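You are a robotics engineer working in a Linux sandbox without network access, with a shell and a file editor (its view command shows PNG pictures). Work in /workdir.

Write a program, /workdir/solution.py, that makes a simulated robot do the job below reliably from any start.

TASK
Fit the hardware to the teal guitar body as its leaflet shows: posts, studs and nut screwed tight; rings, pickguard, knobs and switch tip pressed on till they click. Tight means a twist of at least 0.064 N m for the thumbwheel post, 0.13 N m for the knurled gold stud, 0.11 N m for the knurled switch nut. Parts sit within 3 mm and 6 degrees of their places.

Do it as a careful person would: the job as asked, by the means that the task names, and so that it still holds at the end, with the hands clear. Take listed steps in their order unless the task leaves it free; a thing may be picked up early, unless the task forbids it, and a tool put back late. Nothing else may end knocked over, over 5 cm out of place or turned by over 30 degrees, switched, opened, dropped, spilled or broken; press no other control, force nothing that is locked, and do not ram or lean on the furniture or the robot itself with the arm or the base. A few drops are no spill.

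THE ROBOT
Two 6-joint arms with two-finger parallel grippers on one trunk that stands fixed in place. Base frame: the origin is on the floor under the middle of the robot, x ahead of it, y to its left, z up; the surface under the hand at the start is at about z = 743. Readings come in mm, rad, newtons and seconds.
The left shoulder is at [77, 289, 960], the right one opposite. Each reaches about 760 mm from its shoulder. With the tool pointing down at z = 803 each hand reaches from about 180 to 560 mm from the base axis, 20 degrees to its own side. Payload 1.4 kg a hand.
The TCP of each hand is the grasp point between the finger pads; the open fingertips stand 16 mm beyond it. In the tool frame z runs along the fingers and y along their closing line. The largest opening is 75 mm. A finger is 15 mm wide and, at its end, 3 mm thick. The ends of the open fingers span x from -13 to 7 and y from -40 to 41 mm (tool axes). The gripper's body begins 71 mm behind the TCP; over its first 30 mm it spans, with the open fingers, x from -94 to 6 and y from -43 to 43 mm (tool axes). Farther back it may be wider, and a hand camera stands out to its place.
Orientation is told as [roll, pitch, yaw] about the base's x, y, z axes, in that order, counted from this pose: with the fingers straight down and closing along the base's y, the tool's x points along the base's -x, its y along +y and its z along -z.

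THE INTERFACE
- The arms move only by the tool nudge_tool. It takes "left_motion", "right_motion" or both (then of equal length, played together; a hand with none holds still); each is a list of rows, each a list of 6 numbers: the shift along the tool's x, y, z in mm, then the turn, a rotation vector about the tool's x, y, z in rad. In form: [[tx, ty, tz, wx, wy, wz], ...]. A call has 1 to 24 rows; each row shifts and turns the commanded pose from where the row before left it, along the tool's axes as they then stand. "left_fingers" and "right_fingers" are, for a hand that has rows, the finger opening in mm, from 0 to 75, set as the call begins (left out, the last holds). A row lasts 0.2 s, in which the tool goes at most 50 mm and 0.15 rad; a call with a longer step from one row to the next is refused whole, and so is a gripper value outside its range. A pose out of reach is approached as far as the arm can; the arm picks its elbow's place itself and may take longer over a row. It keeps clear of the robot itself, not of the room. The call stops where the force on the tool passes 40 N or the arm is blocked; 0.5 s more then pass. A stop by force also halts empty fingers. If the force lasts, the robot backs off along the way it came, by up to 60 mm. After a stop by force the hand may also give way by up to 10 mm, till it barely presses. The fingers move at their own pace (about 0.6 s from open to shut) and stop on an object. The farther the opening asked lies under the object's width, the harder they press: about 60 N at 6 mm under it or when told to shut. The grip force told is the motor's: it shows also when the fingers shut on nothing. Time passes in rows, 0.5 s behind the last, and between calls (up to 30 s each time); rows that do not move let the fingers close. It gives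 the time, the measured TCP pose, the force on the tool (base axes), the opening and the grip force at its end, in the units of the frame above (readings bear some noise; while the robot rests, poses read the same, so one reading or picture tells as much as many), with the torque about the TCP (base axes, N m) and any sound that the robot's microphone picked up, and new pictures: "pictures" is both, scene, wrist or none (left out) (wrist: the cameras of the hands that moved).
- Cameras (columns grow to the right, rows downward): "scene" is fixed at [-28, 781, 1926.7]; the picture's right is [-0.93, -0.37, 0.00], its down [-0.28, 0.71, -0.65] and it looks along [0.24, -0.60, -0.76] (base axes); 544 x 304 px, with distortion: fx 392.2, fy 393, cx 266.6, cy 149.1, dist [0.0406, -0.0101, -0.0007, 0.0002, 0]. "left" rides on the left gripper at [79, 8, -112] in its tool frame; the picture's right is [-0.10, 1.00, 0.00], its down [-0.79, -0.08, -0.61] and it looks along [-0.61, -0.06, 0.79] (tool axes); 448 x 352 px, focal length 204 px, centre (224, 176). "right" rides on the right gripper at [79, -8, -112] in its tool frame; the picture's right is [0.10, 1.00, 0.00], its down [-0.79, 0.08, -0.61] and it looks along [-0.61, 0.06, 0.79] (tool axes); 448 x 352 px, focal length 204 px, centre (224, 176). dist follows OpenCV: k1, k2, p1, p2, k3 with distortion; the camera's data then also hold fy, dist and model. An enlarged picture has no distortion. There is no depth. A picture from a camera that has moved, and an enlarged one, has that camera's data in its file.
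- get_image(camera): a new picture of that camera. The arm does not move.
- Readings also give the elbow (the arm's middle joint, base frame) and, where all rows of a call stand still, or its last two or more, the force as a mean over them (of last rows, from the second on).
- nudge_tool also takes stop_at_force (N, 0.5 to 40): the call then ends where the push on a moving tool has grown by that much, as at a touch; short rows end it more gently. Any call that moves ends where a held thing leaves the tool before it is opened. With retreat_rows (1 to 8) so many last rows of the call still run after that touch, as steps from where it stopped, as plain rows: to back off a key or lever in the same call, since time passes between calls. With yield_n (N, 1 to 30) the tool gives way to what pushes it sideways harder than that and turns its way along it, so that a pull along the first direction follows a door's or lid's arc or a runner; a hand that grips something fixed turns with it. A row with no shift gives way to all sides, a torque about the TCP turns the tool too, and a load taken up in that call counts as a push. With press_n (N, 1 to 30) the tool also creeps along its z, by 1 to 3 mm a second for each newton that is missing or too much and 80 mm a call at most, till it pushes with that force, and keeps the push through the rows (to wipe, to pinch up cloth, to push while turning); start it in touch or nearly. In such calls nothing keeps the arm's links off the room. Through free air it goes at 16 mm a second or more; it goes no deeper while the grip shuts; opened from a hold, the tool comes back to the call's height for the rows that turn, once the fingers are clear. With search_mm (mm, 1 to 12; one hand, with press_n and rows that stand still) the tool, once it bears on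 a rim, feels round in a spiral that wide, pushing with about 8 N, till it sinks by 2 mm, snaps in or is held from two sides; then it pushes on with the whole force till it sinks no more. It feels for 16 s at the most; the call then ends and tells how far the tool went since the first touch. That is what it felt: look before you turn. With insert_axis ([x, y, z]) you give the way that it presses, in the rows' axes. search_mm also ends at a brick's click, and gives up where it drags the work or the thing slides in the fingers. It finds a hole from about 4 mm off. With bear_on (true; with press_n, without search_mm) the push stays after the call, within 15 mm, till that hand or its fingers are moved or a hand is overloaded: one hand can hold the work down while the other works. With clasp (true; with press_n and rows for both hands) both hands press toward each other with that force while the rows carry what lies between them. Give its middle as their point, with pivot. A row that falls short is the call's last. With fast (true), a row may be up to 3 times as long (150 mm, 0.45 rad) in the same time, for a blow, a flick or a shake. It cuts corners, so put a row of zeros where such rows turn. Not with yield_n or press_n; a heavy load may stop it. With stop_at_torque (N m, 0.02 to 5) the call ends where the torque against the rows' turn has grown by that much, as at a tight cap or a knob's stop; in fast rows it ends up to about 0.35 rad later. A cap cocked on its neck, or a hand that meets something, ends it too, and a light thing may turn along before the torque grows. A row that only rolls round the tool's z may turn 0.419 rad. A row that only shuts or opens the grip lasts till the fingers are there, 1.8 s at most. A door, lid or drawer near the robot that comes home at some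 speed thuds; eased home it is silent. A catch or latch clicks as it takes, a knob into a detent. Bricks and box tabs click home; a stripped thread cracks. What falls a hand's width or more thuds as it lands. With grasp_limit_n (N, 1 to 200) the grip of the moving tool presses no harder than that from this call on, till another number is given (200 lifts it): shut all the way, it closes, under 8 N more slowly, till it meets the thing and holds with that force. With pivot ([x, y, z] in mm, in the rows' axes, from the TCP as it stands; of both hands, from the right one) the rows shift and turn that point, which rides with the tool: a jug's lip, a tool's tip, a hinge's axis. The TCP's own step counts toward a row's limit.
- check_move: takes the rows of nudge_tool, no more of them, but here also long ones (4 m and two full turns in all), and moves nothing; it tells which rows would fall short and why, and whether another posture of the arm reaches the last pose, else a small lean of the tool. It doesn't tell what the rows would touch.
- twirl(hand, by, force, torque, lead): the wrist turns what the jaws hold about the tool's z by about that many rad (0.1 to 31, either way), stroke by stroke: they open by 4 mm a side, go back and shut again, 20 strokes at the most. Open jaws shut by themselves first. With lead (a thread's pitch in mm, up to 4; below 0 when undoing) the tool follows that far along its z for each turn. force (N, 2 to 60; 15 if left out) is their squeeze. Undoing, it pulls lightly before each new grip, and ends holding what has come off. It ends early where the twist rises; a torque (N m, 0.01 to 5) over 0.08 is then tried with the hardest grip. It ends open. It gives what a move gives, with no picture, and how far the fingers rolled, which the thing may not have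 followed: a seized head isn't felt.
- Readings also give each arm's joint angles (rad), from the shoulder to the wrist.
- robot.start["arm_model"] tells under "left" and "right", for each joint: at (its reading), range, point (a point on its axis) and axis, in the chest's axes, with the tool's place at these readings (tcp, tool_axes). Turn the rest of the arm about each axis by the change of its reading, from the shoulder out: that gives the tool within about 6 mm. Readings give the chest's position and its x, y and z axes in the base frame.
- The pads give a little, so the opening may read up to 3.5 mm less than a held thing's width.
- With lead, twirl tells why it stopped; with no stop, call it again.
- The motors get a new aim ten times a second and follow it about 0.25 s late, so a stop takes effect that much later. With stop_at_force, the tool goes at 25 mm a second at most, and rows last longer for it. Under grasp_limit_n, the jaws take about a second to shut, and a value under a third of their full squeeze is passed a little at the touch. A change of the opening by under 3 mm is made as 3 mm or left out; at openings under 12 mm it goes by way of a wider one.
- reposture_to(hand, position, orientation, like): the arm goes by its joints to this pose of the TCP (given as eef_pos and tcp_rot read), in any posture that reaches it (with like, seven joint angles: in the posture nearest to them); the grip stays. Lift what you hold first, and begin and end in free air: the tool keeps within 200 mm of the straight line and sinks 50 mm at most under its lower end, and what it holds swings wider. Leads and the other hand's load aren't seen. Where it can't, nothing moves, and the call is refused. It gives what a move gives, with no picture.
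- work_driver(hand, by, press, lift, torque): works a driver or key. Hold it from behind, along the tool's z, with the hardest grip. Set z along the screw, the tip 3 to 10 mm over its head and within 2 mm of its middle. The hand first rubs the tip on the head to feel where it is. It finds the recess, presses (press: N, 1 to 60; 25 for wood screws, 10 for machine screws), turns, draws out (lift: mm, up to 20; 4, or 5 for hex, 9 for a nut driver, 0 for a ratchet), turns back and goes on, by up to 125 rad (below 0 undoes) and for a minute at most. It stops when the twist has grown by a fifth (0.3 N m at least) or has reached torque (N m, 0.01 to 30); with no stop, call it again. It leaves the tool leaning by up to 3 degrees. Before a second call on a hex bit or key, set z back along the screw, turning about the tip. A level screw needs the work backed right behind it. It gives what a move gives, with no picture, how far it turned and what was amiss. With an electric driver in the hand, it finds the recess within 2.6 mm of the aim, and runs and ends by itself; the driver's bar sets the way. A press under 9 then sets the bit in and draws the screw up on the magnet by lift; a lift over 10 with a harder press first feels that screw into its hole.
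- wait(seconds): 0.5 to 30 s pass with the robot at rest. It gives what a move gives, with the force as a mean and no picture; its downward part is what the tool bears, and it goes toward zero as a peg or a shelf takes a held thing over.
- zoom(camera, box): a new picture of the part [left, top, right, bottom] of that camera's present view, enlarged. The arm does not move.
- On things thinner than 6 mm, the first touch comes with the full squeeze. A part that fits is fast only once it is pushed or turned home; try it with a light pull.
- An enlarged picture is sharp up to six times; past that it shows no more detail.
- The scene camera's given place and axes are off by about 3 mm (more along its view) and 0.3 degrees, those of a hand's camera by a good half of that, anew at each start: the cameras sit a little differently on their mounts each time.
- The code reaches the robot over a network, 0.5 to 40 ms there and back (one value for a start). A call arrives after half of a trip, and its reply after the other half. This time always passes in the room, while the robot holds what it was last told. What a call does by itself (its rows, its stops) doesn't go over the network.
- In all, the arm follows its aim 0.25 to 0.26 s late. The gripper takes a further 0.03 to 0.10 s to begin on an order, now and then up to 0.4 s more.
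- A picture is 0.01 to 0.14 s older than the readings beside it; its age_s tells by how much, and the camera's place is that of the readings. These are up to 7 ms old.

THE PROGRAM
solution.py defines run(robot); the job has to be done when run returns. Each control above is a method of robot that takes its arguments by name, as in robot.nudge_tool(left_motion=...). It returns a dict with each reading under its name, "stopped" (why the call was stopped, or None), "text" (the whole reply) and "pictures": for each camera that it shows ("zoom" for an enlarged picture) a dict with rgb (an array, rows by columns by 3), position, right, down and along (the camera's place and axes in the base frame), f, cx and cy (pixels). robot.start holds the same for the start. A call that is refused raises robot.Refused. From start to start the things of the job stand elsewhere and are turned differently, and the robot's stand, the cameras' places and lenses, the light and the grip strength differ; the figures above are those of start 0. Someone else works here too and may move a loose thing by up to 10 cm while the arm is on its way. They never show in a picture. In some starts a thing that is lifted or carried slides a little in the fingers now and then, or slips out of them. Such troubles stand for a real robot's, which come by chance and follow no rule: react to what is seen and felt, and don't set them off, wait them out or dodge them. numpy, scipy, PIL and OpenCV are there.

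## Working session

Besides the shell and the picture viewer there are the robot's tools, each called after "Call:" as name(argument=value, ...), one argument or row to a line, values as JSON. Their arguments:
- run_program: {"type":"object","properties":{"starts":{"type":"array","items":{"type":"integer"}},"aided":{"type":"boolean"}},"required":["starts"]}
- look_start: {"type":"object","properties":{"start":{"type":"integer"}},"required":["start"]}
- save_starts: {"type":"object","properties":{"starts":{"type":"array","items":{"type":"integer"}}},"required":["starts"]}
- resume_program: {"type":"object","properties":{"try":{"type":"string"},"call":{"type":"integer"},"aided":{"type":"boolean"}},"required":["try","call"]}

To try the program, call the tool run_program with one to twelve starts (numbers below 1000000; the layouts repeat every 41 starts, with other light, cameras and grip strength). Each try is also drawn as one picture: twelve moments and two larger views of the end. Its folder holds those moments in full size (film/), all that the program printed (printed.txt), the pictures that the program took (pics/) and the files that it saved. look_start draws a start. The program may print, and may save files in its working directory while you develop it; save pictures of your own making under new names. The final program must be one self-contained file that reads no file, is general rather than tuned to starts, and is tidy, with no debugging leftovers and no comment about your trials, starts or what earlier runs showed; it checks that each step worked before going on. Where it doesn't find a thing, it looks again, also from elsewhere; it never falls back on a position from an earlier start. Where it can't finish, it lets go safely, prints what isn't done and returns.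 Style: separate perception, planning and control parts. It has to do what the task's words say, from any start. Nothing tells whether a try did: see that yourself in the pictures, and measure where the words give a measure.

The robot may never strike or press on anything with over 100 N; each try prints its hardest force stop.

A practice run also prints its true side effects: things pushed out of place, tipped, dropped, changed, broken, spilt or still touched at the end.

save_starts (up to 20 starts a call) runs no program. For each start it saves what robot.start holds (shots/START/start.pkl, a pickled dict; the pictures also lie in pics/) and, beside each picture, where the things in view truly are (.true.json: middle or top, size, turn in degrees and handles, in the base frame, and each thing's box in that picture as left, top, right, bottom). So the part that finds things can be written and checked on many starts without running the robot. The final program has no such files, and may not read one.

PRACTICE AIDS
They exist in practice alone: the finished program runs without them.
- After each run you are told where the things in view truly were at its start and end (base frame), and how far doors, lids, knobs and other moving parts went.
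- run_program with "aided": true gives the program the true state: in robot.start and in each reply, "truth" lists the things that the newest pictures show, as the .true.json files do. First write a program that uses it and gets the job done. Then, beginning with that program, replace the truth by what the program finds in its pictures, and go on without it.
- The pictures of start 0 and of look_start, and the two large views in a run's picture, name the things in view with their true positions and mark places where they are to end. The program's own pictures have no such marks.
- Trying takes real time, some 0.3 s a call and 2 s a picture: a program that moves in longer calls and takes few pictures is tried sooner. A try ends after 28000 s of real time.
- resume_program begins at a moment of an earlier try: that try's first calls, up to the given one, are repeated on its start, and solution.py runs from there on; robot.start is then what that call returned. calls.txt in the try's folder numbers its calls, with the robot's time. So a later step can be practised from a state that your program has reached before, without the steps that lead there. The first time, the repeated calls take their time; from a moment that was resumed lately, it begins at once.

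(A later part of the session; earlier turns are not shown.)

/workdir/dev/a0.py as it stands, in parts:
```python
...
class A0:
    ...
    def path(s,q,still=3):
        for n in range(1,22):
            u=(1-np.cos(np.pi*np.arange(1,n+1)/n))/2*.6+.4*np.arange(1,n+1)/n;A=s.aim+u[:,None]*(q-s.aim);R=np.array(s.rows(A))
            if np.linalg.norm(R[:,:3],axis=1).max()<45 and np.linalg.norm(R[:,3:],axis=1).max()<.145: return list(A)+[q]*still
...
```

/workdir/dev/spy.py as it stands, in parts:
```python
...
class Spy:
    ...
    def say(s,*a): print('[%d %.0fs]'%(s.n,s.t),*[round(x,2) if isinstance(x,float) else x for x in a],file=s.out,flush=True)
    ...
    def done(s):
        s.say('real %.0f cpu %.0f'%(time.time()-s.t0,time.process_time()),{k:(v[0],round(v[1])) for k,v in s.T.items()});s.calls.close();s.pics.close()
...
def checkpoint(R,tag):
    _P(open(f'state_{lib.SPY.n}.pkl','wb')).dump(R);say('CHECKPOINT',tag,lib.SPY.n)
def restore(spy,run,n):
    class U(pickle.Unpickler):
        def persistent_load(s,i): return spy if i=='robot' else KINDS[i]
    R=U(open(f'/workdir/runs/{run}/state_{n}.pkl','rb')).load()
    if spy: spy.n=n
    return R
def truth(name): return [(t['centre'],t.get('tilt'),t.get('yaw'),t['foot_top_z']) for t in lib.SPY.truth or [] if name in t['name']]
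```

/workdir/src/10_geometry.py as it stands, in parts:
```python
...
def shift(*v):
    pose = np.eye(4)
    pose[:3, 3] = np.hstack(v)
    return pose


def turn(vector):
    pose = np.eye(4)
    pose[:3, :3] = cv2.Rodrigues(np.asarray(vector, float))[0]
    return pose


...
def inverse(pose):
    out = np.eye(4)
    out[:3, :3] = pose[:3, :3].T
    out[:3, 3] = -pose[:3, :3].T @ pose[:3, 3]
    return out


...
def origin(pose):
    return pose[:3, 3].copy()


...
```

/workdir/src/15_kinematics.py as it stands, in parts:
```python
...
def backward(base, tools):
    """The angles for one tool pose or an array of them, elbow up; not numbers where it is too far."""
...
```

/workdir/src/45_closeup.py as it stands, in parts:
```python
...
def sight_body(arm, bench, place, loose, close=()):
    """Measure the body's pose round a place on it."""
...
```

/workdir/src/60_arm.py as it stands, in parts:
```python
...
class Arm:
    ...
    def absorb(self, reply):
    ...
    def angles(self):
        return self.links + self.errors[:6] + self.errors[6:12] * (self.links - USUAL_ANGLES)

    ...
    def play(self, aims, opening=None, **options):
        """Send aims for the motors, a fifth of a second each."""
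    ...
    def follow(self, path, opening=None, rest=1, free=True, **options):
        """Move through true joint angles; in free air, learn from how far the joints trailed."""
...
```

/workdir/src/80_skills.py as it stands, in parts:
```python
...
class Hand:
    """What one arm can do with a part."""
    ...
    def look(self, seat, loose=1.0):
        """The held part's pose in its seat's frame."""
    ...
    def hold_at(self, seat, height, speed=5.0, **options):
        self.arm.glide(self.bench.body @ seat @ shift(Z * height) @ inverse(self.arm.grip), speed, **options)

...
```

```bash
cd /workdir && cat runs/012*/notes.txt | cut -c1-220
```

```text
[1 0s] mount 0.86 [-0.32  0.99 -0.78]
[2 0s] mount 0.83 [ 2.04  0.56 -2.21]
[9 8s] right cal 0.91 [-5.87  1.85 -0.52]
[11 13s] right cal 0.94 [-1.34 -2.77 -1.03]
[13 17s] right cal 0.86 [-0.62  0.66 -0.36]
[15 21s] right cal 0.89 [-0.96 -0.5   1.09]
[17 24s] right cal 0.88 [-0.32 -0.13 -1.87]
[19 28s] right cal 0.93 [ 0.28  0.39 -0.3 ]
[22 37s] left cal 0.88 [ -1.46 -20.03  11.76]
[24 42s] left cal 0.85 [-1.18 -1.33  0.78]
[26 46s] left cal 0.81 [-0.4  -0.2  -1.13]
[28 50s] left cal 0.92 [-2.49  1.09 -3.59]
[30 54s] left cal 0.81 [ 0.76 -1.36  2.31]
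[32 58s] left cal 0.96 [-2.03  0.83 -2.31]
[103 91s]   assigned thumbwheel post 0.8 [633.46 198.38 754.26] 0.01
[103 91s]   assigned thumbwheel post 0.82 [553.64 347.92 753.88] 0.01
[103 91s]   assigned tailpiece 0.98 [496.09 256.76 746.81] 0.01
[103 91s]   assigned gold stud 0.86 [540.6  216.33 758.31] 0.01
[103 91s]   assigned bridge 0.74 [414.38 467.27 747.01] 0.0
[103 91s]   assigned black humbucker 0.99 [ 220.09 -424.43  751.66] 0.02
[103 91s]   assigned silver humbucker 0.99 [ 237.27 -520.69  749.87] 0.05
[103 91s]   assigned cream humbucker 0.84 [ 295.17 -390.19  750.57] 0.02
[103 91s]   assigned pickup ring 1.07 [ 631.87 -422.09  744.93] 0.01
[103 91s]   assigned pickup ring 1.05 [ 350.77 -475.73  744.9 ] 0.02
[103 91s]   assigned pickup ring 1.03 [ 393.67 -371.63  744.92] 0.02
[103 91s]   assigned pickguard 1.08 [ 495.14 -421.82  756.49] 0.04
[103 91s]   assigned black knob 0.86 [217.7  379.69 747.91] 0.01
[103 91s]   assigned black knob 0.81 [257.65 208.87 745.07] 0.01
[103 91s]   assigned amber knob 0.92 [213.66 263.38 747.58] 0.01
[103 91s]   assigned amber knob 0.87 [475.63 370.52 748.77] 0.02
[103 91s]   assigned switch plate 0.95 [ 348.49 -543.16  743.13] 0.01
[103 91s]   assigned switch nut 0.86 [435.17 249.07 750.18] 0.01
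[103 91s]   assigned switch tip 0.83 [289.28 396.11 754.19] 0.01
[103 91s]   assigned gold stud 0.72 [184.55 328.77 757.75] 0.04
[103 91s] CHECKPOINT surveyed 103
[103 91s] plan thumbwheel post n 1 total 0.02 pick 0.02 put 0.0 left tilt 0.0 0.0 from [553.64 347.92 753.88] to 0 [403.74 -10.58 777.38] mins [0.02  inf] [0. 0.]
[106 129s]   part 16 sup 0.74 hue 1.0 merit 0.74 moved [ 2.96 -3.62 -1.19] lean 0.01 foot -3.29
[108 131s]   part 5 sup 0.85 hue 0.94 merit 0.85 moved [ 0.53 -0.18 -0.17] lean 0.01 foot -3.46
[108 131s]  take 26.53 [ 3.02 -5.59 -3.52] [-3.   0.2 -0.1]
[110 132s]   part 5 sup 0.82 hue 0.98 merit 0.82 moved [-0.3  -0.06 -0.62] lean 0.01 foot -4.08
[110 132s]  take 26.53 [0.83 2.23 2.27] [ 1.3  0.1 -0.2]
[112 133s]   part 5 sup 0.84 hue 0.99 merit 0.84 moved [0.2  0.09 0.46] lean 0.01 foot -3.62
[112 133s]  take 26.53 [0.39 1.19 1.23] [-4.   0.7  0.9]
[114 135s]   part 5 sup 0.79 hue 1.0 merit 0.79 moved [0.27 0.3  0.78] lean 0.0 foot -2.84
[114 135s]  take 0 [0.13 0.41 0.12] [3.7 0.9 0.7]
[115 136s]  closed 15.7 [-0.33  0.35  0.93]
[117 138s]   grip sup 0.84 change [-0.01 -0.46 -0.77  0.23  0.97 -0.21] y [-0.16 -0.09  7.  ]
[120 149s]   grip sup 0.79 change [ 0.02  0.09 -0.23 -0.18 -0.12 -0.03] y [-0.3  -0.11  7.23]
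[121 149s]   body sup 0.91 moved [-1.17 -0.81 -0.8 ] [-0.22 -0.06 -0.09] sd [0.05 0.05 0.11]
[121 149s]  at [ 0.6   0.47 25.95 -0.47 -0.24 -0.1 ] F [0.27 0.36 0.26] M [ 0.01  0.   -0.04] open 15.7
[123 150s]   grip sup 0.83 change [ 0.04 -0.02  0.11  0.16 -0.06 -0.05] y [-0.23 -0.11  7.12]
[124 150s]   body sup 0.91 moved [ 0.31 -0.48  0.29] [-0.37 -0.13  0.01] sd [0.04 0.04 0.08]
[124 150s]  at [ 0.39 -0.82 17.02  0.29 -0.28 -0.26] F [0.4 0.6 0.2] M [-0.02  0.02 -0.02] open 15.7
[126 151s]   grip sup 0.75 change [-0.01  0.    0.04  0.09 -0.01 -0.  ] y [-0.21 -0.1   7.08]
[127 151s]   body sup 0.94 moved [ 0.29  0.45 -0.01] [-0.36 -0.19  0.03] sd [0.04 0.04 0.09]
[127 151s]  at [ 1.66 -0.91 12.74  0.18 -0.4  -0.08] F [-2.2  0.9  0.2] M [ 0.    0.03 -0.02] open 15.7
[129 152s]   grip sup 0.78 change [ 0.   -0.11  0.12 -0.11  0.03 -0.01] y [-0.13 -0.09  6.96]
[130 152s]   body sup 0.93 moved [-0.1  -0.12  0.09] [-0.5  -0.19 -0.02] sd [0.04 0.04 0.09]
[130 152s]  at [ 0.13 -0.01 11.15 -0.16 -0.07 -0.06] F [-0.5  1.3 -0.4] M [0.   0.03 0.03] open 15.7
[130 152s] CHECKPOINT over 130
[132 154s]   grip sup 0.82 change [ 0.03 -0.07  0.11 -0.03 -0.03 -0.03] y [-0.06 -0.09  6.84]
[133 154s]   body sup 0.94 moved [-0.63 -0.4  -0.36] [-0.54 -0.1  -0.07] sd [0.05 0.04 0.1 ]
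[133 154s]  at [-0.55  0.7   8.63  0.11  0.15  0.16] F [-0.1 -0.8  0.4] M [ 0.    0.   -0.03] open 15.7
[133 154s] [([645.0, 172.0, 755.0], 0, 111.0, [740.0, 770.0]), ([407.0, -23.0, 800.0], 0, 141.0, [785.0, 815.0])]
[135 155s]   grip sup 0.78 change [-0.01 -0.09  0.14 -0.01  0.03 -0.01] y [ 0.03 -0.07  6.7 ]
[136 155s]   body sup 0.94 moved [-0.07  0.34 -0.13] [-0.39 -0.11  0.04] sd [0.05 0.06 0.13]
[136 155s]  at [-0.13 -0.59  5.91 -0.11 -0.05  0.04] F [ 1.  -0.2  0.9] M [ 0.01 -0.01  0.04] open 15.7
[136 155s] [([645.0, 172.0, 755.0], 0, 111.0, [740.0, 770.0]), ([406.0, -24.0, 798.0], 0, 141.0, [782.0, 813.0])]
[138 156s]   grip sup 0.84 change [-0.01 -0.12 -0.04 -0.24  0.1  -0.03] y [ 0.09 -0.07  6.74]
[139 156s]   body sup 0.95 moved [-0.23 -0.12 -0.08] [-0.39 -0.06  0.03] sd [0.05 0.06 0.12]
[139 156s]  at [-0.08 -0.11  3.09 -0.25  0.1  -0.17] F [-0.1  1.9  3.6] M [0.1  0.03 0.01] open 15.7
[139 156s] [([645.0, 172.0, 755.0], 0, 111.0, [740.0, 770.0]), ([407.0, -24.0, 795.0], 0, 141.0, [780.0, 810.0])]
[141 157s]   grip sup 0.82 change [-0.02 -0.01  0.01 -0.02  0.04 -0.01] y [ 0.09 -0.06  6.73]
[142 157s]   body sup 0.95 moved [0.61 0.02 0.53] [-0.42 -0.15 -0.03] sd [0.05 0.06 0.13]
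[142 157s]  at [-0.24 -0.1   3.18 -0.14  0.16 -0.07] F [ 2.  -1.   0.3] M [-0.03  0.02 -0.03] open 15.7
[142 157s] [([645.0, 172.0, 755.0], 0, 111.0, [740.0, 770.0]), ([407.0, -24.0, 795.0], 0, 141.0, [780.0, 810.0])]
[144 158s]   grip sup 0.84 change [ 0.   -0.    0.01  0.   -0.   -0.03] y [ 0.1  -0.06  6.72]
[145 158s]   body sup 0.95 moved [-0.14  0.12 -0.64] [-0.4  -0.11  0.03] sd [0.05 0.06 0.13]
[145 158s]  at [-0.23 -0.12  3.15 -0.13  0.14 -0.09] F [1.9 0.1 3.5] M [ 0.05  0.05 -0.04] open 15.7
[145 158s] [([645.0, 172.0, 755.0], 0, 111.0, [740.0, 770.0]), ([407.0, -24.0, 795.0], 0, 141.0, [780.0, 810.0])]
[147 159s]   grip sup 0.84 change [ 0.   -0.02  0.02 -0.01 -0.01 -0.03] y [ 0.11 -0.06  6.7 ]
[148 159s]   body sup 0.95 moved [ 0.   -0.02 -0.12] [-0.39 -0.09 -0.  ] sd [0.05 0.06 0.13]
[148 159s]  at [-0.25 -0.13  3.17 -0.14  0.12 -0.12] F [ 1.3 -0.8  6. ] M [ 0.1   0.08 -0.02] open 15.7
[148 159s] [([645.0, 172.0, 755.0], 0, 111.0, [740.0, 770.0]), ([407.0, -24.0, 795.0], 0, 141.0, [780.0, 810.0])]
[148 159s] real 150 cpu 44 {'zoom': (96, 34), 'reposture_to': (2, 1), 'nudge_tool': (42, 69), 'get_image': (8, 3)}
```

```bash
cd /workdir && cat > dev/head.txt <<'E'
import sys; sys.path.insert(0,'/workdir/dev')
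from spy import *
import traceback
def run(robot):
    robot=Spy(robot)
    try: work(robot)
    except Exception: say(traceback.format_exc())
    finally: robot.done()
E
cat dev/head.txt - > solution.py <<'E'
def work(robot):
    R=restore(robot,'012_start1',130);b=R.bench;a=R.left;H=Hand(R,a);seat=R.seat
    for h in (6,1): H.hold_at(seat,h,free=False)
    H.look(seat)
    for i in range(8):
        r=a.absorb(robot.twirl(hand='left',by=3.0,lead=1.0,torque=0.075))
        if i<1: say(r['text'])
        H.look(seat);say(truth('post')[1:],a.angles)
        if r['stopped']: say(r['text'])
E
```

```text
(no output)
```

Call:
resume_program(
  try="012_start1",
  call=130,
  aided=true,
)

```text
start 1: the program ran to its end; ended at 482 s after 28 calls; force stops 0; side effects: eg post is still touched; picture: runs/013_start1/film.png
truly, at the start (base frame, mm): cream humbucker middle [285.0, -396.0, 751.0], turned -24.0 degrees; silver humbucker middle [222.0, -523.0, 751.0], turned -93.0 degrees; saddle bridge middle [438.0, 449.0, 746.0], turned -37.0 degrees; gold tailpiece middle [509.0, 235.0, 747.0], turned -4.0 degrees; round switch plate middle [331.0, -552.0, 741.0], turned 112.0 degrees; thumbwheel post middle [645.0, 172.0, 755.0], turned 111.0 degrees; thumbwheel post middle [574.0, 321.0, 755.0], turned -165.0 degrees; knurled gold stud middle [556.0, 190.0, 753.0], turned 143.0 degrees; knurled gold stud middle [200.0, 314.0, 753.0], turned -143.0 degrees; pickup ring middle [383.0, -382.0, 744.0], turned -89.0 degrees; pickup ring middle [336.0, -484.0, 744.0], turned -80.0 degrees; pickup ring middle [619.0, -440.0, 744.0], turned -59.0 degrees; cream pickguard middle [483.0, -435.0, 755.0], turned -92.0 degrees; amber volume knob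 middle [493.0, 350.0, 748.0], turned -143.0 degrees; amber volume knob middle [229.0, 249.0, 748.0], turned 37.0 degrees; black tone knob middle [237.0, 366.0, 748.0], turned 84.0 degrees
truly, at the end (base frame, mm): cream humbucker middle [285.0, -396.0, 751.0], turned -24.0 degrees; silver humbucker middle [222.0, -523.0, 751.0], turned -93.0 degrees; black humbucker middle [209.0, -427.0, 751.0], turned 23.0 degrees; saddle bridge middle [438.0, 449.0, 746.0], turned -37.0 degrees; gold tailpiece middle [509.0, 235.0, 747.0], turned -4.0 degrees; round switch plate middle [331.0, -552.0, 741.0], turned 112.0 degrees; thumbwheel post middle [645.0, 172.0, 755.0], turned 111.0 degrees; thumbwheel post middle [407.0, -24.0, 794.0], turned -134.0 degrees; knurled gold stud middle [556.0, 190.0, 753.0], turned 143.0 degrees; knurled gold stud middle [200.0, 314.0, 753.0], turned -143.0 degrees; pickup ring middle [383.0, -382.0, 744.0], turned -89.0 degrees; pickup ring middle [336.0, -484.0, 744.0], turned -80.0 degrees; pickup ring middle [619.0, -440.0, 744.0], turned -59.0 degrees; cream pickguard middle [483.0, -435.0, 755.0], turned -92.0 degrees; amber volume knob middle [493.0, 350.0, 748.0], turned -143.0 degrees; amber volume knob middle [229.0, 249.0, 748.0], turned 37.0 degrees
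```

```bash
cd /workdir && grep -v '   body' runs/013*/notes.txt | cut -c1-320
```

```text
[133 155s]   grip sup 0.83 change [ 0.   -0.28  0.14 -0.17  0.14 -0.02] y [ 0.11 -0.07  6.81]
[134 155s]  at [-0.07 -0.06  3.06 -0.23  0.17  0.23] F [-0.1  1.1  3.8] M [0.13 0.01 0.04] open 15.7
[135 174s]    >> twirl {'fingers rolled': 3.002, 'strokes': 3}
[135 174s] t: 174.0
left_eef_pos: [397.2, -47.8, 811.4]
left_tcp_rot: [0.056, -0.042, -2.189]
left_contact_force: [1.7, -1.6, 0.6]
left_mean force: [1.32, -1.73, 1.2]
left_moment: [0.04, 0.07, 0.05]
left_opening: 25.8
left_finger_force: 0.0
left_joint angles: [0.88, 0.948, 0.0, 1.108, 1.021, 1.545, -1.307]
left_elbow: [208.9, 119.2, 1113.8]
right_eef_pos: [259.9, -314.9, 961.2]
right_tcp_rot: [-0.003, 0.045, -0.099]
right_contact_force: [0.3, -0.8, 0.6]
right_mean force: [0.71, -0.12, 0.16]
right_moment: [0.02, -0.03, -0.05]
right_opening: 75.0
right_finger_force: 0.0
right_joint angles: [-0.077, -0.059, 0.0, 1.967, 1.279, 1.574, 0.023]
right_elbow: [64.1, -300.1, 1224.2]
chest position: [-0.1, -0.3, 960.1]
chest axes: [[1.0, 0.0, 0.0], [0.0, 1.0, 0.0], [0.0, 0.0, 1.0]]
fingers rolled: 3.002
strokes: 3
[136 174s]   grip sup 0.08 change [-0.36  0.06 -0.22  0.28  0.13  0.01] y [0.03 0.25 7.03]
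[137 174s]  at [   7.06   -5.23    8.35    0.99   -1.92 -172.85] F [ 1.32 -1.73  1.2 ] M [0.04 0.07 0.05] open 25.8
[137 174s] [([407.0, -24.0, 794.0], 0, -26.0, [779.0, 809.0])] [-0.84  0.95  1.12  1.07 -0.02 -1.34]
[138 199s]    >> twirl {'stopped': 'the arm has no room for the strokes', 'fingers rolled': 0.122, 'strokes': 3}
[139 199s]   grip sup 0.19 change [-0.21  2.74  0.34  6.7   2.36  0.11] y [-0.81 -0.42  6.8 ]
[140 199s]  at [ -1.91  -4.63   3.82   1.36   8.83 145.29] F [ 1.2 -1.   0.5] M [0.06 0.05 0.05] open 15.8
[140 199s] [([407.0, -24.0, 794.0], 0, -32.0, [779.0, 809.0])] [-0.84  0.81  1.41  0.94  0.02 -2.07]
[140 199s] t: 199.2
left_eef_pos: [396.1, -39.4, 808.3]
left_tcp_rot: [0.042, 0.035, -2.913]
left_contact_force: [1.2, -1.0, 0.5]
left_moment: [0.06, 0.05, 0.05]
left_opening: 15.8
left_finger_force: 10.0
left_joint angles: [0.876, 0.805, 0.0, 1.398, 0.885, 1.583, -2.037]
left_elbow: [194.0, 138.1, 1142.8]
right_eef_pos: [259.5, -314.9, 961.2]
right_tcp_rot: [-0.005, 0.046, -0.098]
right_contact_force: [1.0, -0.6, 0.3]
right_moment: [0.06, -0.05, 0.01]
right_opening: 75.0
right_finger_force: 0.0
right_joint angles: [-0.077, -0.061, 0.0, 1.969, 1.279, 1.574, 0.021]
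right_elbow: [64.1, -300.1, 1224.2]
chest position: [-0.1, -0.3, 960.1]
chest axes: [[1.0, 0.0, 0.0], [0.0, 1.0, 0.0], [0.0, 0.0, 1.0]]
fingers rolled: 0.122
strokes: 3
stopped: the arm has no room for the strokes
[141 274s]    >> twirl {'stopped': 'the grip shut on nothing', 'fingers rolled': 0.035, 'strokes': 2}
[142 274s]   grip sup 0.12 change [ 0.23  0.07  0.07 -1.08 -0.39 -0.01] y [-1.1  -0.65  6.7 ]
[143 274s]  at [   2.94   -6.95   16.41    5.27   -8.56 -169.73] F [-0.6   1.29  0.15] M [ 0.02 -0.01  0.  ] open 2.9
[143 274s] [([407.0, -24.0, 794.0], 0, -31.0, [779.0, 809.0])] [-0.84  0.91  1.16  1.06 -0.   -1.29]
[143 274s] t: 274.2
left_eef_pos: [395.6, -42.6, 819.3]
left_tcp_rot: [0.07, -0.037, -2.137]
left_contact_force: [-1.4, 0.8, -0.8]
left_mean force: [-0.6, 1.29, 0.15]
left_moment: [0.02, -0.01, 0.0]
left_opening: 2.9
left_finger_force: 19.2
left_joint angles: [0.878, 0.909, 0.0, 1.148, 1.005, 1.557, -1.257]
left_elbow: [206.0, 123.9, 1122.0]
right_eef_pos: [258.7, -315.1, 961.5]
right_tcp_rot: [-0.007, 0.045, -0.096]
right_contact_force: [0.6, -0.4, -0.1]
right_mean force: [0.39, -0.03, -0.07]
right_moment: [0.01, -0.02, -0.01]
right_opening: 75.0
right_finger_force: 0.0
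right_joint angles: [-0.075, -0.063, 0.0, 1.97, 1.281, 1.576, 0.019]
right_elbow: [62.8, -300.0, 1223.1]
chest position: [-0.1, -0.3, 960.1]
chest axes: [[1.0, 0.0, 0.0], [0.0, 1.0, 0.0], [0.0, 0.0, 1.0]]
fingers rolled: 0.035
strokes: 2
stopped: the grip shut on nothing
[144 348s]    >> twirl {'fingers rolled': 1.623, 'strokes': 3}
[145 348s]   grip sup 0.06 change [-0.4   0.88 -0.03  2.35  1.38  0.07] y [-1.37 -0.68  6.72]
[146 348s]  at [ -1.6   -3.82   6.05  -3.24  11.22 175.63] F [ 0.07 -0.47  1.22] M [0.03 0.01 0.03] open 75.0
[146 348s] [([407.0, -24.0, 794.0], 0, -113.0, [779.0, 809.0])] [-0.84  0.9   1.24  1.03  0.02 -1.53]
[147 376s]    >> twirl {'stopped': 'the arm has no room for the strokes', 'fingers rolled': 0.105, 'strokes': 3}
[148 376s]   grip sup 0.71 change [ 0.35 -3.22 -0.78 -7.91 -2.34 -0.13] y [-0.49 -0.09  7.79]
[149 376s]  at [  0.15   0.05   2.75   0.21  -0.22 151.  ] F [ 1.4 -3.1 -0.1] M [-0.05 -0.1   0.07] open 15.8
[149 376s] [([407.0, -24.0, 794.0], 0, -118.0, [779.0, 809.0])] [-0.83  0.83  1.37  0.96  0.02 -1.98]
[149 376s] t: 375.6
left_eef_pos: [401.4, -37.0, 808.9]
left_tcp_rot: [0.046, 0.031, -2.812]
left_contact_force: [1.4, -3.1, -0.1]
left_moment: [-0.05, -0.1, 0.07]
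left_opening: 15.8
left_finger_force: 11.6
left_joint angles: [0.869, 0.824, 0.0, 1.361, 0.902, 1.585, -1.944]
left_elbow: [197.8, 137.0, 1138.9]
right_eef_pos: [258.5, -315.2, 961.5]
right_tcp_rot: [-0.007, 0.045, -0.094]
right_contact_force: [-0.5, 0.6, -0.9]
right_moment: [0.0, 0.01, 0.02]
right_opening: 75.0
right_finger_force: 0.1
right_joint angles: [-0.075, -0.065, 0.0, 1.97, 1.281, 1.576, 0.019]
right_elbow: [62.8, -300.0, 1223.1]
chest position: [-0.1, -0.3, 960.1]
chest axes: [[1.0, 0.0, 0.0], [0.0, 1.0, 0.0], [0.0, 0.0, 1.0]]
fingers rolled: 0.105
strokes: 3
stopped: the arm has no room for the strokes
[150 411s]    >> twirl {'stopped': 'the arm has no room for the strokes', 'fingers rolled': 0.105, 'strokes': 3}
[151 411s]   grip sup 0.26 change [-0.3  -0.8   0.06 -2.96 -0.98 -0.03] y [-0.62  0.45  7.74]
[152 411s]  at [  1.22   6.07   2.81   0.32  -5.78 158.47] F [-1.2  1.3 -0.5] M [-0.08 -0.04  0.02] open 16.2
[152 411s] [([407.0, -24.0, 794.0], 0, -124.0, [779.0, 809.0])] [-0.83  0.85  1.34  0.96  0.03 -1.85]
[152 411s] t: 410.6
left_eef_pos: [405.2, -35.3, 808.4]
left_tcp_rot: [0.054, 0.038, -2.681]
left_contact_force: [-1.2, 1.3, -0.5]
left_moment: [-0.08, -0.04, 0.02]
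left_opening: 16.2
left_finger_force: 14.9
left_joint angles: [0.867, 0.845, 0.0, 1.325, 0.909, 1.595, -1.815]
left_elbow: [201.1, 133.9, 1135.0]
right_eef_pos: [258.5, -315.2, 961.5]
right_tcp_rot: [-0.007, 0.045, -0.094]
right_contact_force: [0.1, 0.8, 0.2]
right_moment: [0.0, -0.01, -0.01]
right_opening: 75.0
right_finger_force: 0.0
right_joint angles: [-0.075, -0.065, 0.0, 1.97, 1.281, 1.576, 0.019]
right_elbow: [62.8, -300.0, 1223.1]
chest position: [-0.1, -0.3, 960.1]
chest axes: [[1.0, 0.0, 0.0], [0.0, 1.0, 0.0], [0.0, 0.0, 1.0]]
fingers rolled: 0.105
strokes: 3
stopped: the arm has no room for the strokes
[153 447s]    >> twirl {'stopped': 'the arm has no room for the strokes', 'fingers rolled': 0.262, 'strokes': 3}
[154 447s]   grip sup 0.28 change [-0.02 -0.4  -0.21 -0.69 -0.21  0.01] y [-0.42  0.59  7.94]
[155 447s]  at [  2.99   5.71   2.52  -1.81  -7.13 145.99] F [ 1.2 -2.2  0.2] M [0.05 0.04 0.02] open 16.1
[155 447s] [([407.0, -24.0, 794.0], 0, -131.0, [779.0, 809.0])] [-0.83  0.79  1.45  0.88  0.03 -2.07]
[155 447s] t: 447.1
left_eef_pos: [405.1, -36.0, 809.2]
left_tcp_rot: [0.073, 0.063, -2.895]
left_contact_force: [1.2, -2.2, 0.2]
left_moment: [0.05, 0.04, 0.02]
left_opening: 16.1
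left_finger_force: 10.4
left_joint angles: [0.862, 0.785, 0.0, 1.44, 0.824, 1.595, -2.037]
left_elbow: [193.9, 142.9, 1146.9]
right_eef_pos: [258.4, -315.3, 961.5]
right_tcp_rot: [-0.007, 0.045, -0.094]
right_contact_force: [-0.1, -0.8, -0.1]
right_moment: [-0.01, 0.0, -0.03]
right_opening: 75.0
right_finger_force: 0.2
right_joint angles: [-0.075, -0.065, 0.0, 1.97, 1.281, 1.576, 0.019]
right_elbow: [62.8, -300.0, 1223.1]
chest position: [-0.1, -0.3, 960.1]
chest axes: [[1.0, 0.0, 0.0], [0.0, 1.0, 0.0], [0.0, 0.0, 1.0]]
fingers rolled: 0.262
strokes: 3
stopped: the arm has no room for the strokes
[156 482s]    >> twirl {'stopped': 'the arm has no room for the strokes', 'fingers rolled': 0.052, 'strokes': 3}
[157 482s]   grip sup 0.27 change [ 0.09 -0.16 -0.04 -0.55 -0.48  0.01] y [-0.41  0.63  7.99]
[158 482s]  at [  2.25   6.33   2.78  -2.44  -7.7  155.73] F [ 2.  -2.3  0.5] M [0.07 0.05 0.05] open 16.2
[158 482s] [([407.0, -24.0, 794.0], 0, -134.0, [779.0, 809.0])] [-0.82  0.8   1.42  0.89  0.02 -1.9 ]
[158 482s] t: 482.4
left_eef_pos: [405.9, -34.5, 809.1]
left_tcp_rot: [0.094, 0.037, -2.726]
left_contact_force: [2.0, -2.3, 0.5]
left_moment: [0.07, 0.05, 0.05]
left_opening: 16.2
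left_finger_force: 11.4
left_joint angles: [0.859, 0.799, 0.0, 1.408, 0.833, 1.578, -1.869]
left_elbow: [196.9, 142.0, 1144.1]
right_eef_pos: [258.4, -315.3, 961.5]
right_tcp_rot: [-0.007, 0.045, -0.094]
right_contact_force: [-0.2, 0.5, 0.1]
right_moment: [0.04, -0.03, -0.01]
right_opening: 75.0
right_finger_force: 0.1
right_joint angles: [-0.075, -0.065, 0.0, 1.97, 1.281, 1.576, 0.019]
right_elbow: [62.8, -300.0, 1223.1]
chest position: [-0.1, -0.3, 960.1]
chest axes: [[1.0, 0.0, 0.0], [0.0, 1.0, 0.0], [0.0, 0.0, 1.0]]
fingers rolled: 0.052
strokes: 3
stopped: the arm has no room for the strokes
[158 482s] real 193 cpu 1 {'nudge_tool': (2, 2), 'zoom': (18, 9), 'twirl': (8, 182)}
```

```bash
cd /workdir && cat dev/head.txt - > solution.py <<'E'
def work(robot):
    R=restore(robot,'012_start1',130);b=R.bench;a=R.left;H=Hand(R,a);seat=R.seat
    for h in (6,1): H.hold_at(seat,h,free=False)
    e=H.look(seat);h=e[2,3];g=inverse(a.grip);r0=a.angles[5]
    def arc(r1,r2,h,sp=.14): return backward(a.base,np.array([b.body@seat@shift(Z*h)@turn(Z*(r1+(r2-r1)*u-r0))@g for u in np.linspace(0,1,int(abs(r2-r1)/sp)+2)[1:]]))
    def rep(t): say(t,truth('post')[1][0],truth('post')[1][2],'roll',a.angles[5],'lag',(a.aim-a.motors)*1e3,'F',a.force,'M',a.moment,'grip',a.opening,robot.last['left_finger_force'])
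    r=r0
    for i,f in enumerate((8,8,8,8,8,8,8,8,12,16,22,30,45,60)):
        a.play([a.aim],0,grasp_limit_n=f);
        if i: h=H.look(seat)[2,3]
        for r2 in np.linspace(r,-1.5,4)[1:]:
            a.follow(arc(r,r2,h-.5),rest=0,free=False);r=r2;rep('turn %d'%f)
        a.play([a.aim],27);a.follow(arc(r,1.5,h));r=1.5
        sight_body(a,b,origin(seat),1.0);a.follow(arc(r,r,h))
E
```

```text
(no output)
```

Call:
resume_program(
  try="012_start1",
  call=130,
  aided=true,
)

```text
start 1: the program ran to its end; ended at 271 s after 78 calls; force stops 0; side effects: eg post is still touched; picture: runs/014_start1/film.png
truly, at the start (base frame, mm): cream humbucker middle [285.0, -396.0, 751.0], turned -24.0 degrees; silver humbucker middle [222.0, -523.0, 751.0], turned -93.0 degrees; saddle bridge middle [438.0, 449.0, 746.0], turned -37.0 degrees; gold tailpiece middle [509.0, 235.0, 747.0], turned -4.0 degrees; round switch plate middle [331.0, -552.0, 741.0], turned 112.0 degrees; thumbwheel post middle [645.0, 172.0, 755.0], turned 111.0 degrees; thumbwheel post middle [574.0, 321.0, 755.0], turned -165.0 degrees; knurled gold stud middle [556.0, 190.0, 753.0], turned 143.0 degrees; knurled gold stud middle [200.0, 314.0, 753.0], turned -143.0 degrees; pickup ring middle [383.0, -382.0, 744.0], turned -89.0 degrees; pickup ring middle [336.0, -484.0, 744.0], turned -80.0 degrees; pickup ring middle [619.0, -440.0, 744.0], turned -59.0 degrees; cream pickguard middle [483.0, -435.0, 755.0], turned -92.0 degrees; amber volume knob middle [493.0, 350.0, 748.0], turned -143.0 degrees; amber volume knob middle [229.0, 249.0, 748.0], turned 37.0 degrees; black tone knob middle [237.0, 366.0, 748.0], turned 84.0 degrees
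truly, at the end (base frame, mm): cream humbucker middle [285.0, -396.0, 751.0], turned -24.0 degrees; silver humbucker middle [222.0, -523.0, 751.0], turned -93.0 degrees; black humbucker middle [209.0, -427.0, 751.0], turned 23.0 degrees; saddle bridge middle [438.0, 449.0, 746.0], turned -37.0 degrees; gold tailpiece middle [509.0, 235.0, 747.0], turned -4.0 degrees; round switch plate middle [331.0, -552.0, 741.0], turned 112.0 degrees; thumbwheel post middle [645.0, 172.0, 755.0], turned 111.0 degrees; thumbwheel post middle [407.0, -24.0, 792.0], turned 89.0 degrees; knurled gold stud middle [556.0, 190.0, 753.0], turned 143.0 degrees; knurled gold stud middle [200.0, 314.0, 753.0], turned -143.0 degrees; pickup ring middle [383.0, -382.0, 744.0], turned -89.0 degrees; pickup ring middle [336.0, -484.0, 744.0], turned -80.0 degrees; pickup ring middle [619.0, -440.0, 744.0], turned -59.0 degrees; cream pickguard middle [483.0, -435.0, 755.0], turned -92.0 degrees; amber volume knob middle [493.0, 350.0, 748.0], turned -143.0 degrees; black tone knob middle [237.0, 366.0, 748.0], turned 84.0 degrees
```

```bash
cd /workdir && grep -v '   body\|   grip' runs/014*/notes.txt | cut -c1-220 | sed 's/  */ /g'
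```

```text
[134 155s] at [ 0.03 -0.09 3.12 -0.29 0.16 0. ] F [-0.8 1.1 5.5] M [ 0.11 -0.01 -0.01] open 15.7
[136 158s] turn 8 [407.0, -24.0, 795.0] 85.0 roll 0.53 lag [ -6.06 18.42 -10.73 6.73 1.03 -8.1 ] F [-5.6 6. 0.4] M [-0.05 0.01 0.03] grip 16.1 8.3
[137 160s] turn 8 [407.0, -24.0, 794.0] 31.0 roll -0.37 lag [ -2.66 -12.27 6.78 -3.03 3.5 -9.43] F [ 3.6 -4.1 1.1] M [-0.03 0.06 0.07] grip 16.0 7.8
[138 162s] turn 8 [407.0, -24.0, 794.0] -22.0 roll -1.31 lag [ -5.5 -16.94 17.62 -14.76 7.03 -9.4 ] F [ 2.7 -5.1 0.5] M [ 0.02 -0.06 0.05] grip 16.0 8.0
[145 171s] at [-0. -0.15 2.9 -0.23 0.27 1.17] F [ 1.32 -1.23 -0.18] M [ 0.02 0.03 -0.01] open 16.0
[146 174s] turn 8 [407.0, -24.0, 794.0] -80.0 roll 0.55 lag [ -4.63 20.78 -12.78 11. -0.73 -11.96] F [-0.1 -0.7 -0.3] M [0.02 0.05 0.04] grip 16.0 8.6
[147 176s] turn 8 [407.0, -24.0, 794.0] -138.0 roll -0.37 lag [ -2.89 -15.49 13.23 -8.94 7.27 -11.52] F [-1.2 1. -0.3] M [-0.02 -0.02 0.01] grip 16.0 8.7
[148 178s] turn 8 [407.0, -24.0, 794.0] 165.0 roll -1.31 lag [ -4.63 -15.73 17.23 -12.74 10.41 -9.55] F [ 2.3 -3.4 0.9] M [ 0.03 -0.03 0.05] grip 16.0 9.2
[155 187s] at [-0.03 -0.14 2.37 -0.27 0.19 1.26] F [ 0.93 -0.19 0.1 ] M [ 0.03 0.03 -0.01] open 16.0
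[156 189s] turn 8 [407.0, -24.0, 794.0] 108.0 roll 0.55 lag [ -5.84 14.74 0.95 1.47 -2.43 -12.46] F [-0.2 1.3 0.7] M [0.11 0.01 0.08] grip 16.0 12.0
[157 191s] turn 8 [407.0, -24.0, 793.0] 50.0 roll -0.37 lag [ -2.84 -21.07 29.04 -14.84 3.8 -7.74] F [ 4. -3.1 1.5] M [-0.01 0.07 0.01] grip 16.0 11.7
[158 193s] turn 8 [407.0, -24.0, 793.0] -7.0 roll -1.31 lag [ -2.73 -13.7 15.75 -9.84 4.06 -6.05] F [ 1.6 -3.6 0.2] M [0.06 0.04 0.02] grip 16.0 11.7
[165 202s] at [-0.07 -0.15 1.92 -0.23 0.29 1.26] F [ 2.01 -2.31 -0.16] M [ 0.03 0.03 -0.02] open 16.0
[166 204s] turn 8 [407.0, -24.0, 793.0] -63.0 roll 0.55 lag [ -3.35 10.96 8.74 -9.35 -0.7 -10.61] F [1.1 0.5 1.4] M [-0.01 0.03 0.01] grip 16.0 11.4
[167 207s] turn 8 [407.0, -24.0, 793.0] -119.0 roll -0.37 lag [ -5.35 -13.33 15.83 -11.41 10.05 -8.77] F [ 2.4 -3.1 0.7] M [ 0.07 -0.05 0.07] grip 16.0 10.7
[168 209s] turn 8 [407.0, -24.0, 793.0] -176.0 roll -1.31 lag [ -3.35 -11.53 11.76 -6.57 3.03 -8.38] F [0.5 0.7 0.4] M [-0.02 0.03 0.04] grip 16.0 10.9
[175 218s] at [-0.11 0.05 1.05 -0.42 0.19 1.33] F [-0.79 1.23 1.06] M [0.06 0.05 0. ] open 15.8
[176 220s] turn 8 [407.0, -24.0, 793.0] 127.0 roll 0.55 lag [ -6.42 13.23 11.73 -12.86 -1.68 -6.79] F [-4.2 3.1 0.6] M [ 0.01 -0.02 0.03] grip 15.8 11.0
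[177 222s] turn 8 [407.0, -24.0, 792.0] 70.0 roll -0.36 lag [ -3.99 -15.05 29.99 -21.95 2.68 -13.42] F [ 2.9 -3.6 0.6] M [0.04 0. 0.04] grip 15.8 10.4
[178 224s] turn 8 [407.0, -24.0, 792.0] 12.0 roll -1.31 lag [ -3.82 -10.16 20.55 -18.9 3.59 -8.71] F [ 2.5 -2.9 2.4] M [ 0.04 -0.02 0.01] grip 15.8 10.9
[185 233s] at [-0.05 -0.07 0.84 -0.17 0.23 0.74] F [ 1.46 -0.85 0.27] M [-0.01 -0.02 0.02] open 16.0
[186 236s] turn 8 [407.0, -24.0, 792.0] -45.0 roll 0.55 lag [ -5.93 17.23 8.97 -11.1 -2.14 -7.83] F [-5.1 4.7 1. ] M [ 0.05 -0.08 0.06] grip 16.0 12.3
[187 238s] turn 8 [407.0, -24.0, 792.0] -102.0 roll -0.37 lag [ -4.32 -8. 24.15 -18.67 3.62 -9.64] F [-1.7 1.8 -0.8] M [ 0.03 -0.06 0.03] grip 16.0 12.1
[188 240s] turn 8 [407.0, -24.0, 792.0] -160.0 roll -1.31 lag [ -2.26 -9.2 26.24 -19.85 -2.71 -7.7 ] F [-0.2 0.9 3. ] M [-0.06 -0.03 0.08] grip 16.0 12.2
[195 249s] at [-0.09 -0.02 0.37 -0.16 0.37 1.13] F [-1.01 2.04 1.45] M [-0.02 -0.01 0.02] open 16.0
[196 251s] turn 8 [407.0, -24.0, 792.0] 144.0 roll 0.55 lag [ -5.94 24.78 7.59 -13.36 -2.97 -7.75] F [-0.7 1.1 3.2] M [0.17 0.03 0.04] grip 16.1 12.9
[197 253s] turn 8 [407.0, -24.0, 792.0] 97.0 roll -0.36 lag [ -3.9 2.19 17.11 -13.45 -1.23 -12.98] F [ 0.1 -0.1 3.3] M [ 0.06 -0.06 0.08] grip 16.0 11.7
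[198 255s] turn 8 [407.0, -24.0, 792.0] 90.0 roll -1.3 lag [ -1.71 -6.18 32.71 -23.9 -8.96 -20.46] F [ 1.3 -2.4 2.5] M [-0.06 -0.02 0.04] grip 16.2 6.3
[205 264s] at [ 0.11 0.02 0.73 0.77 -0.22 0.41] F [-0.85 2.07 2.2 ] M [ 0.01 -0.03 -0.07] open 16.2
[206 266s] turn 8 [407.0, -24.0, 792.0] 89.0 roll 0.55 lag [ -4.49 30.7 5.44 -32.22 3.09 -11.86] F [-2.5 3.1 4.5] M [ 0.06 -0.01 0.04] grip 16.2 6.1
[207 269s] turn 8 [407.0, -24.0, 792.0] 89.0 roll -0.37 lag [-11.43 5.25 16.2 -59.56 -14.52 -7.09] F [-1.1 5. 0.3] M [-0.06 0.01 0.09] grip 14.7 3.8
[208 271s] >> nudge_tool {'stopped': 'stopped in row 6 (left hand): the held thing left the tool; the commanded pose is now the measured one', 'stopped in row 6 (left hand)': 'the held thing left the tool; the command
[208 271s] Traceback (most recent call last):
 File "solution.py", line 6, in run
 try: work(robot)
 ~~~~^^^^^^^
 File "solution.py", line 20, in work
 a.follow(arc(r,r2,h-.5),rest=0,free=False);r=r2;rep('turn %d'%f)
 ~~~~~~~~^^^^^^^^^^^^^^^^^^^^^^^^^^^^^^^^^^
 File "/workdir/src/60_arm.py", line 135, in follow
 self.play(np.vstack([aims] + [aims[-1]] * rest), opening, **options)
 ~~~~~~~~~^^^^^^^^^^^^^^^^^^^^^^^^^^^^^^^^^^^^^^^^^^^^^^^^^^^^^^^^^^^
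 File "/workdir/src/60_arm.py", line 120, in play
 raise Trouble(f"the {self.side} arm stopped: {failure}")
lib.Trouble: the left arm stopped: stopped in row 6 (left hand): the held thing left the tool; the commanded pose is now the measured one

[208 271s] real 96 cpu 2 {'nudge_tool': (55, 86), 'zoom': (23, 9)}
```

```bash
cd /workdir && cat dev/head.txt - > solution.py <<'E'
def work(robot):
    R=restore(robot,'012_start1',130);b=R.bench;a=R.left;H=Hand(R,a);seat=R.seat
    for h in (6,1): H.hold_at(seat,h,free=False)
    e=H.look(seat);h=e[2,3];g=inverse(a.grip);r0=a.angles[5]
    def arc(r1,r2,h,sp=.14): return backward(a.base,np.array([b.body@seat@shift(Z*h)@turn(Z*(r1+(r2-r1)*u-r0))@g for u in np.linspace(0,1,int(abs(r2-r1)/sp)+2)[1:]]))
    def rep(t): say(t,truth('post')[1][2],'roll %.3f'%a.angles[5],'lag',(a.aim-a.motors)[5]*1e3,'F',a.force,'M',a.moment,'grip',a.opening,robot.last['left_finger_force'])
    r=r0
    for i in range(6):
        a.play([a.aim],0,grasp_limit_n=12);a.follow(arc(r,-1.5,h-.5),rest=0,free=False);r=-1.5;rep('turn');h-=.48
        a.play([a.aim],27);a.follow(arc(r,1.5,h));r=1.5
        sight_body(a,b,origin(seat),1.0);a.follow(arc(r,r,h))
    R.x=(h,g,r0,r);checkpoint(R,'nearly')
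    a.play([a.aim],0,grasp_limit_n=200)
    for d in [.15]*5+[.05]*36+[.15]*6:
        a.follow(arc(r,r-d,0.1),rest=0,free=False);r-=d;rep('step %.2f'%r)
E
```

```text
(no output)
```

Call:
resume_program(
  try="012_start1",
  call=130,
  aided=true,
)

```text
start 1: the program ran to its end; ended at 277 s after 88 calls; force stops 0; side effects: eg post is still touched; picture: runs/015_start1/film.png
truly, at the start (base frame, mm): cream humbucker middle [285.0, -396.0, 751.0], turned -24.0 degrees; silver humbucker middle [222.0, -523.0, 751.0], turned -93.0 degrees; saddle bridge middle [438.0, 449.0, 746.0], turned -37.0 degrees; gold tailpiece middle [509.0, 235.0, 747.0], turned -4.0 degrees; round switch plate middle [331.0, -552.0, 741.0], turned 112.0 degrees; thumbwheel post middle [645.0, 172.0, 755.0], turned 111.0 degrees; thumbwheel post middle [574.0, 321.0, 755.0], turned -165.0 degrees; knurled gold stud middle [556.0, 190.0, 753.0], turned 143.0 degrees; knurled gold stud middle [200.0, 314.0, 753.0], turned -143.0 degrees; pickup ring middle [383.0, -382.0, 744.0], turned -89.0 degrees; pickup ring middle [336.0, -484.0, 744.0], turned -80.0 degrees; pickup ring middle [619.0, -440.0, 744.0], turned -59.0 degrees; cream pickguard middle [483.0, -435.0, 755.0], turned -92.0 degrees; amber volume knob middle [493.0, 350.0, 748.0], turned -143.0 degrees; amber volume knob middle [229.0, 249.0, 748.0], turned 37.0 degrees; black tone knob middle [237.0, 366.0, 748.0], turned 84.0 degrees
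truly, at the end (base frame, mm): cream humbucker middle [285.0, -396.0, 751.0], turned -24.0 degrees; silver humbucker middle [222.0, -523.0, 751.0], turned -93.0 degrees; black humbucker middle [209.0, -427.0, 751.0], turned 23.0 degrees; saddle bridge middle [438.0, 449.0, 746.0], turned -37.0 degrees; gold tailpiece middle [509.0, 235.0, 747.0], turned -4.0 degrees; round switch plate middle [331.0, -552.0, 741.0], turned 112.0 degrees; thumbwheel post middle [645.0, 172.0, 755.0], turned 111.0 degrees; thumbwheel post middle [407.0, -24.0, 791.0], turned 126.0 degrees; knurled gold stud middle [556.0, 190.0, 753.0], turned 143.0 degrees; knurled gold stud middle [200.0, 314.0, 753.0], turned -143.0 degrees; pickup ring middle [383.0, -382.0, 744.0], turned -89.0 degrees; pickup ring middle [336.0, -484.0, 744.0], turned -80.0 degrees; pickup ring middle [619.0, -440.0, 744.0], turned -59.0 degrees; cream pickguard middle [483.0, -435.0, 755.0], turned -92.0 degrees; amber volume knob middle [493.0, 350.0, 748.0], turned -143.0 degrees; black tone knob middle [237.0, 366.0, 748.0], turned 84.0 degrees
```

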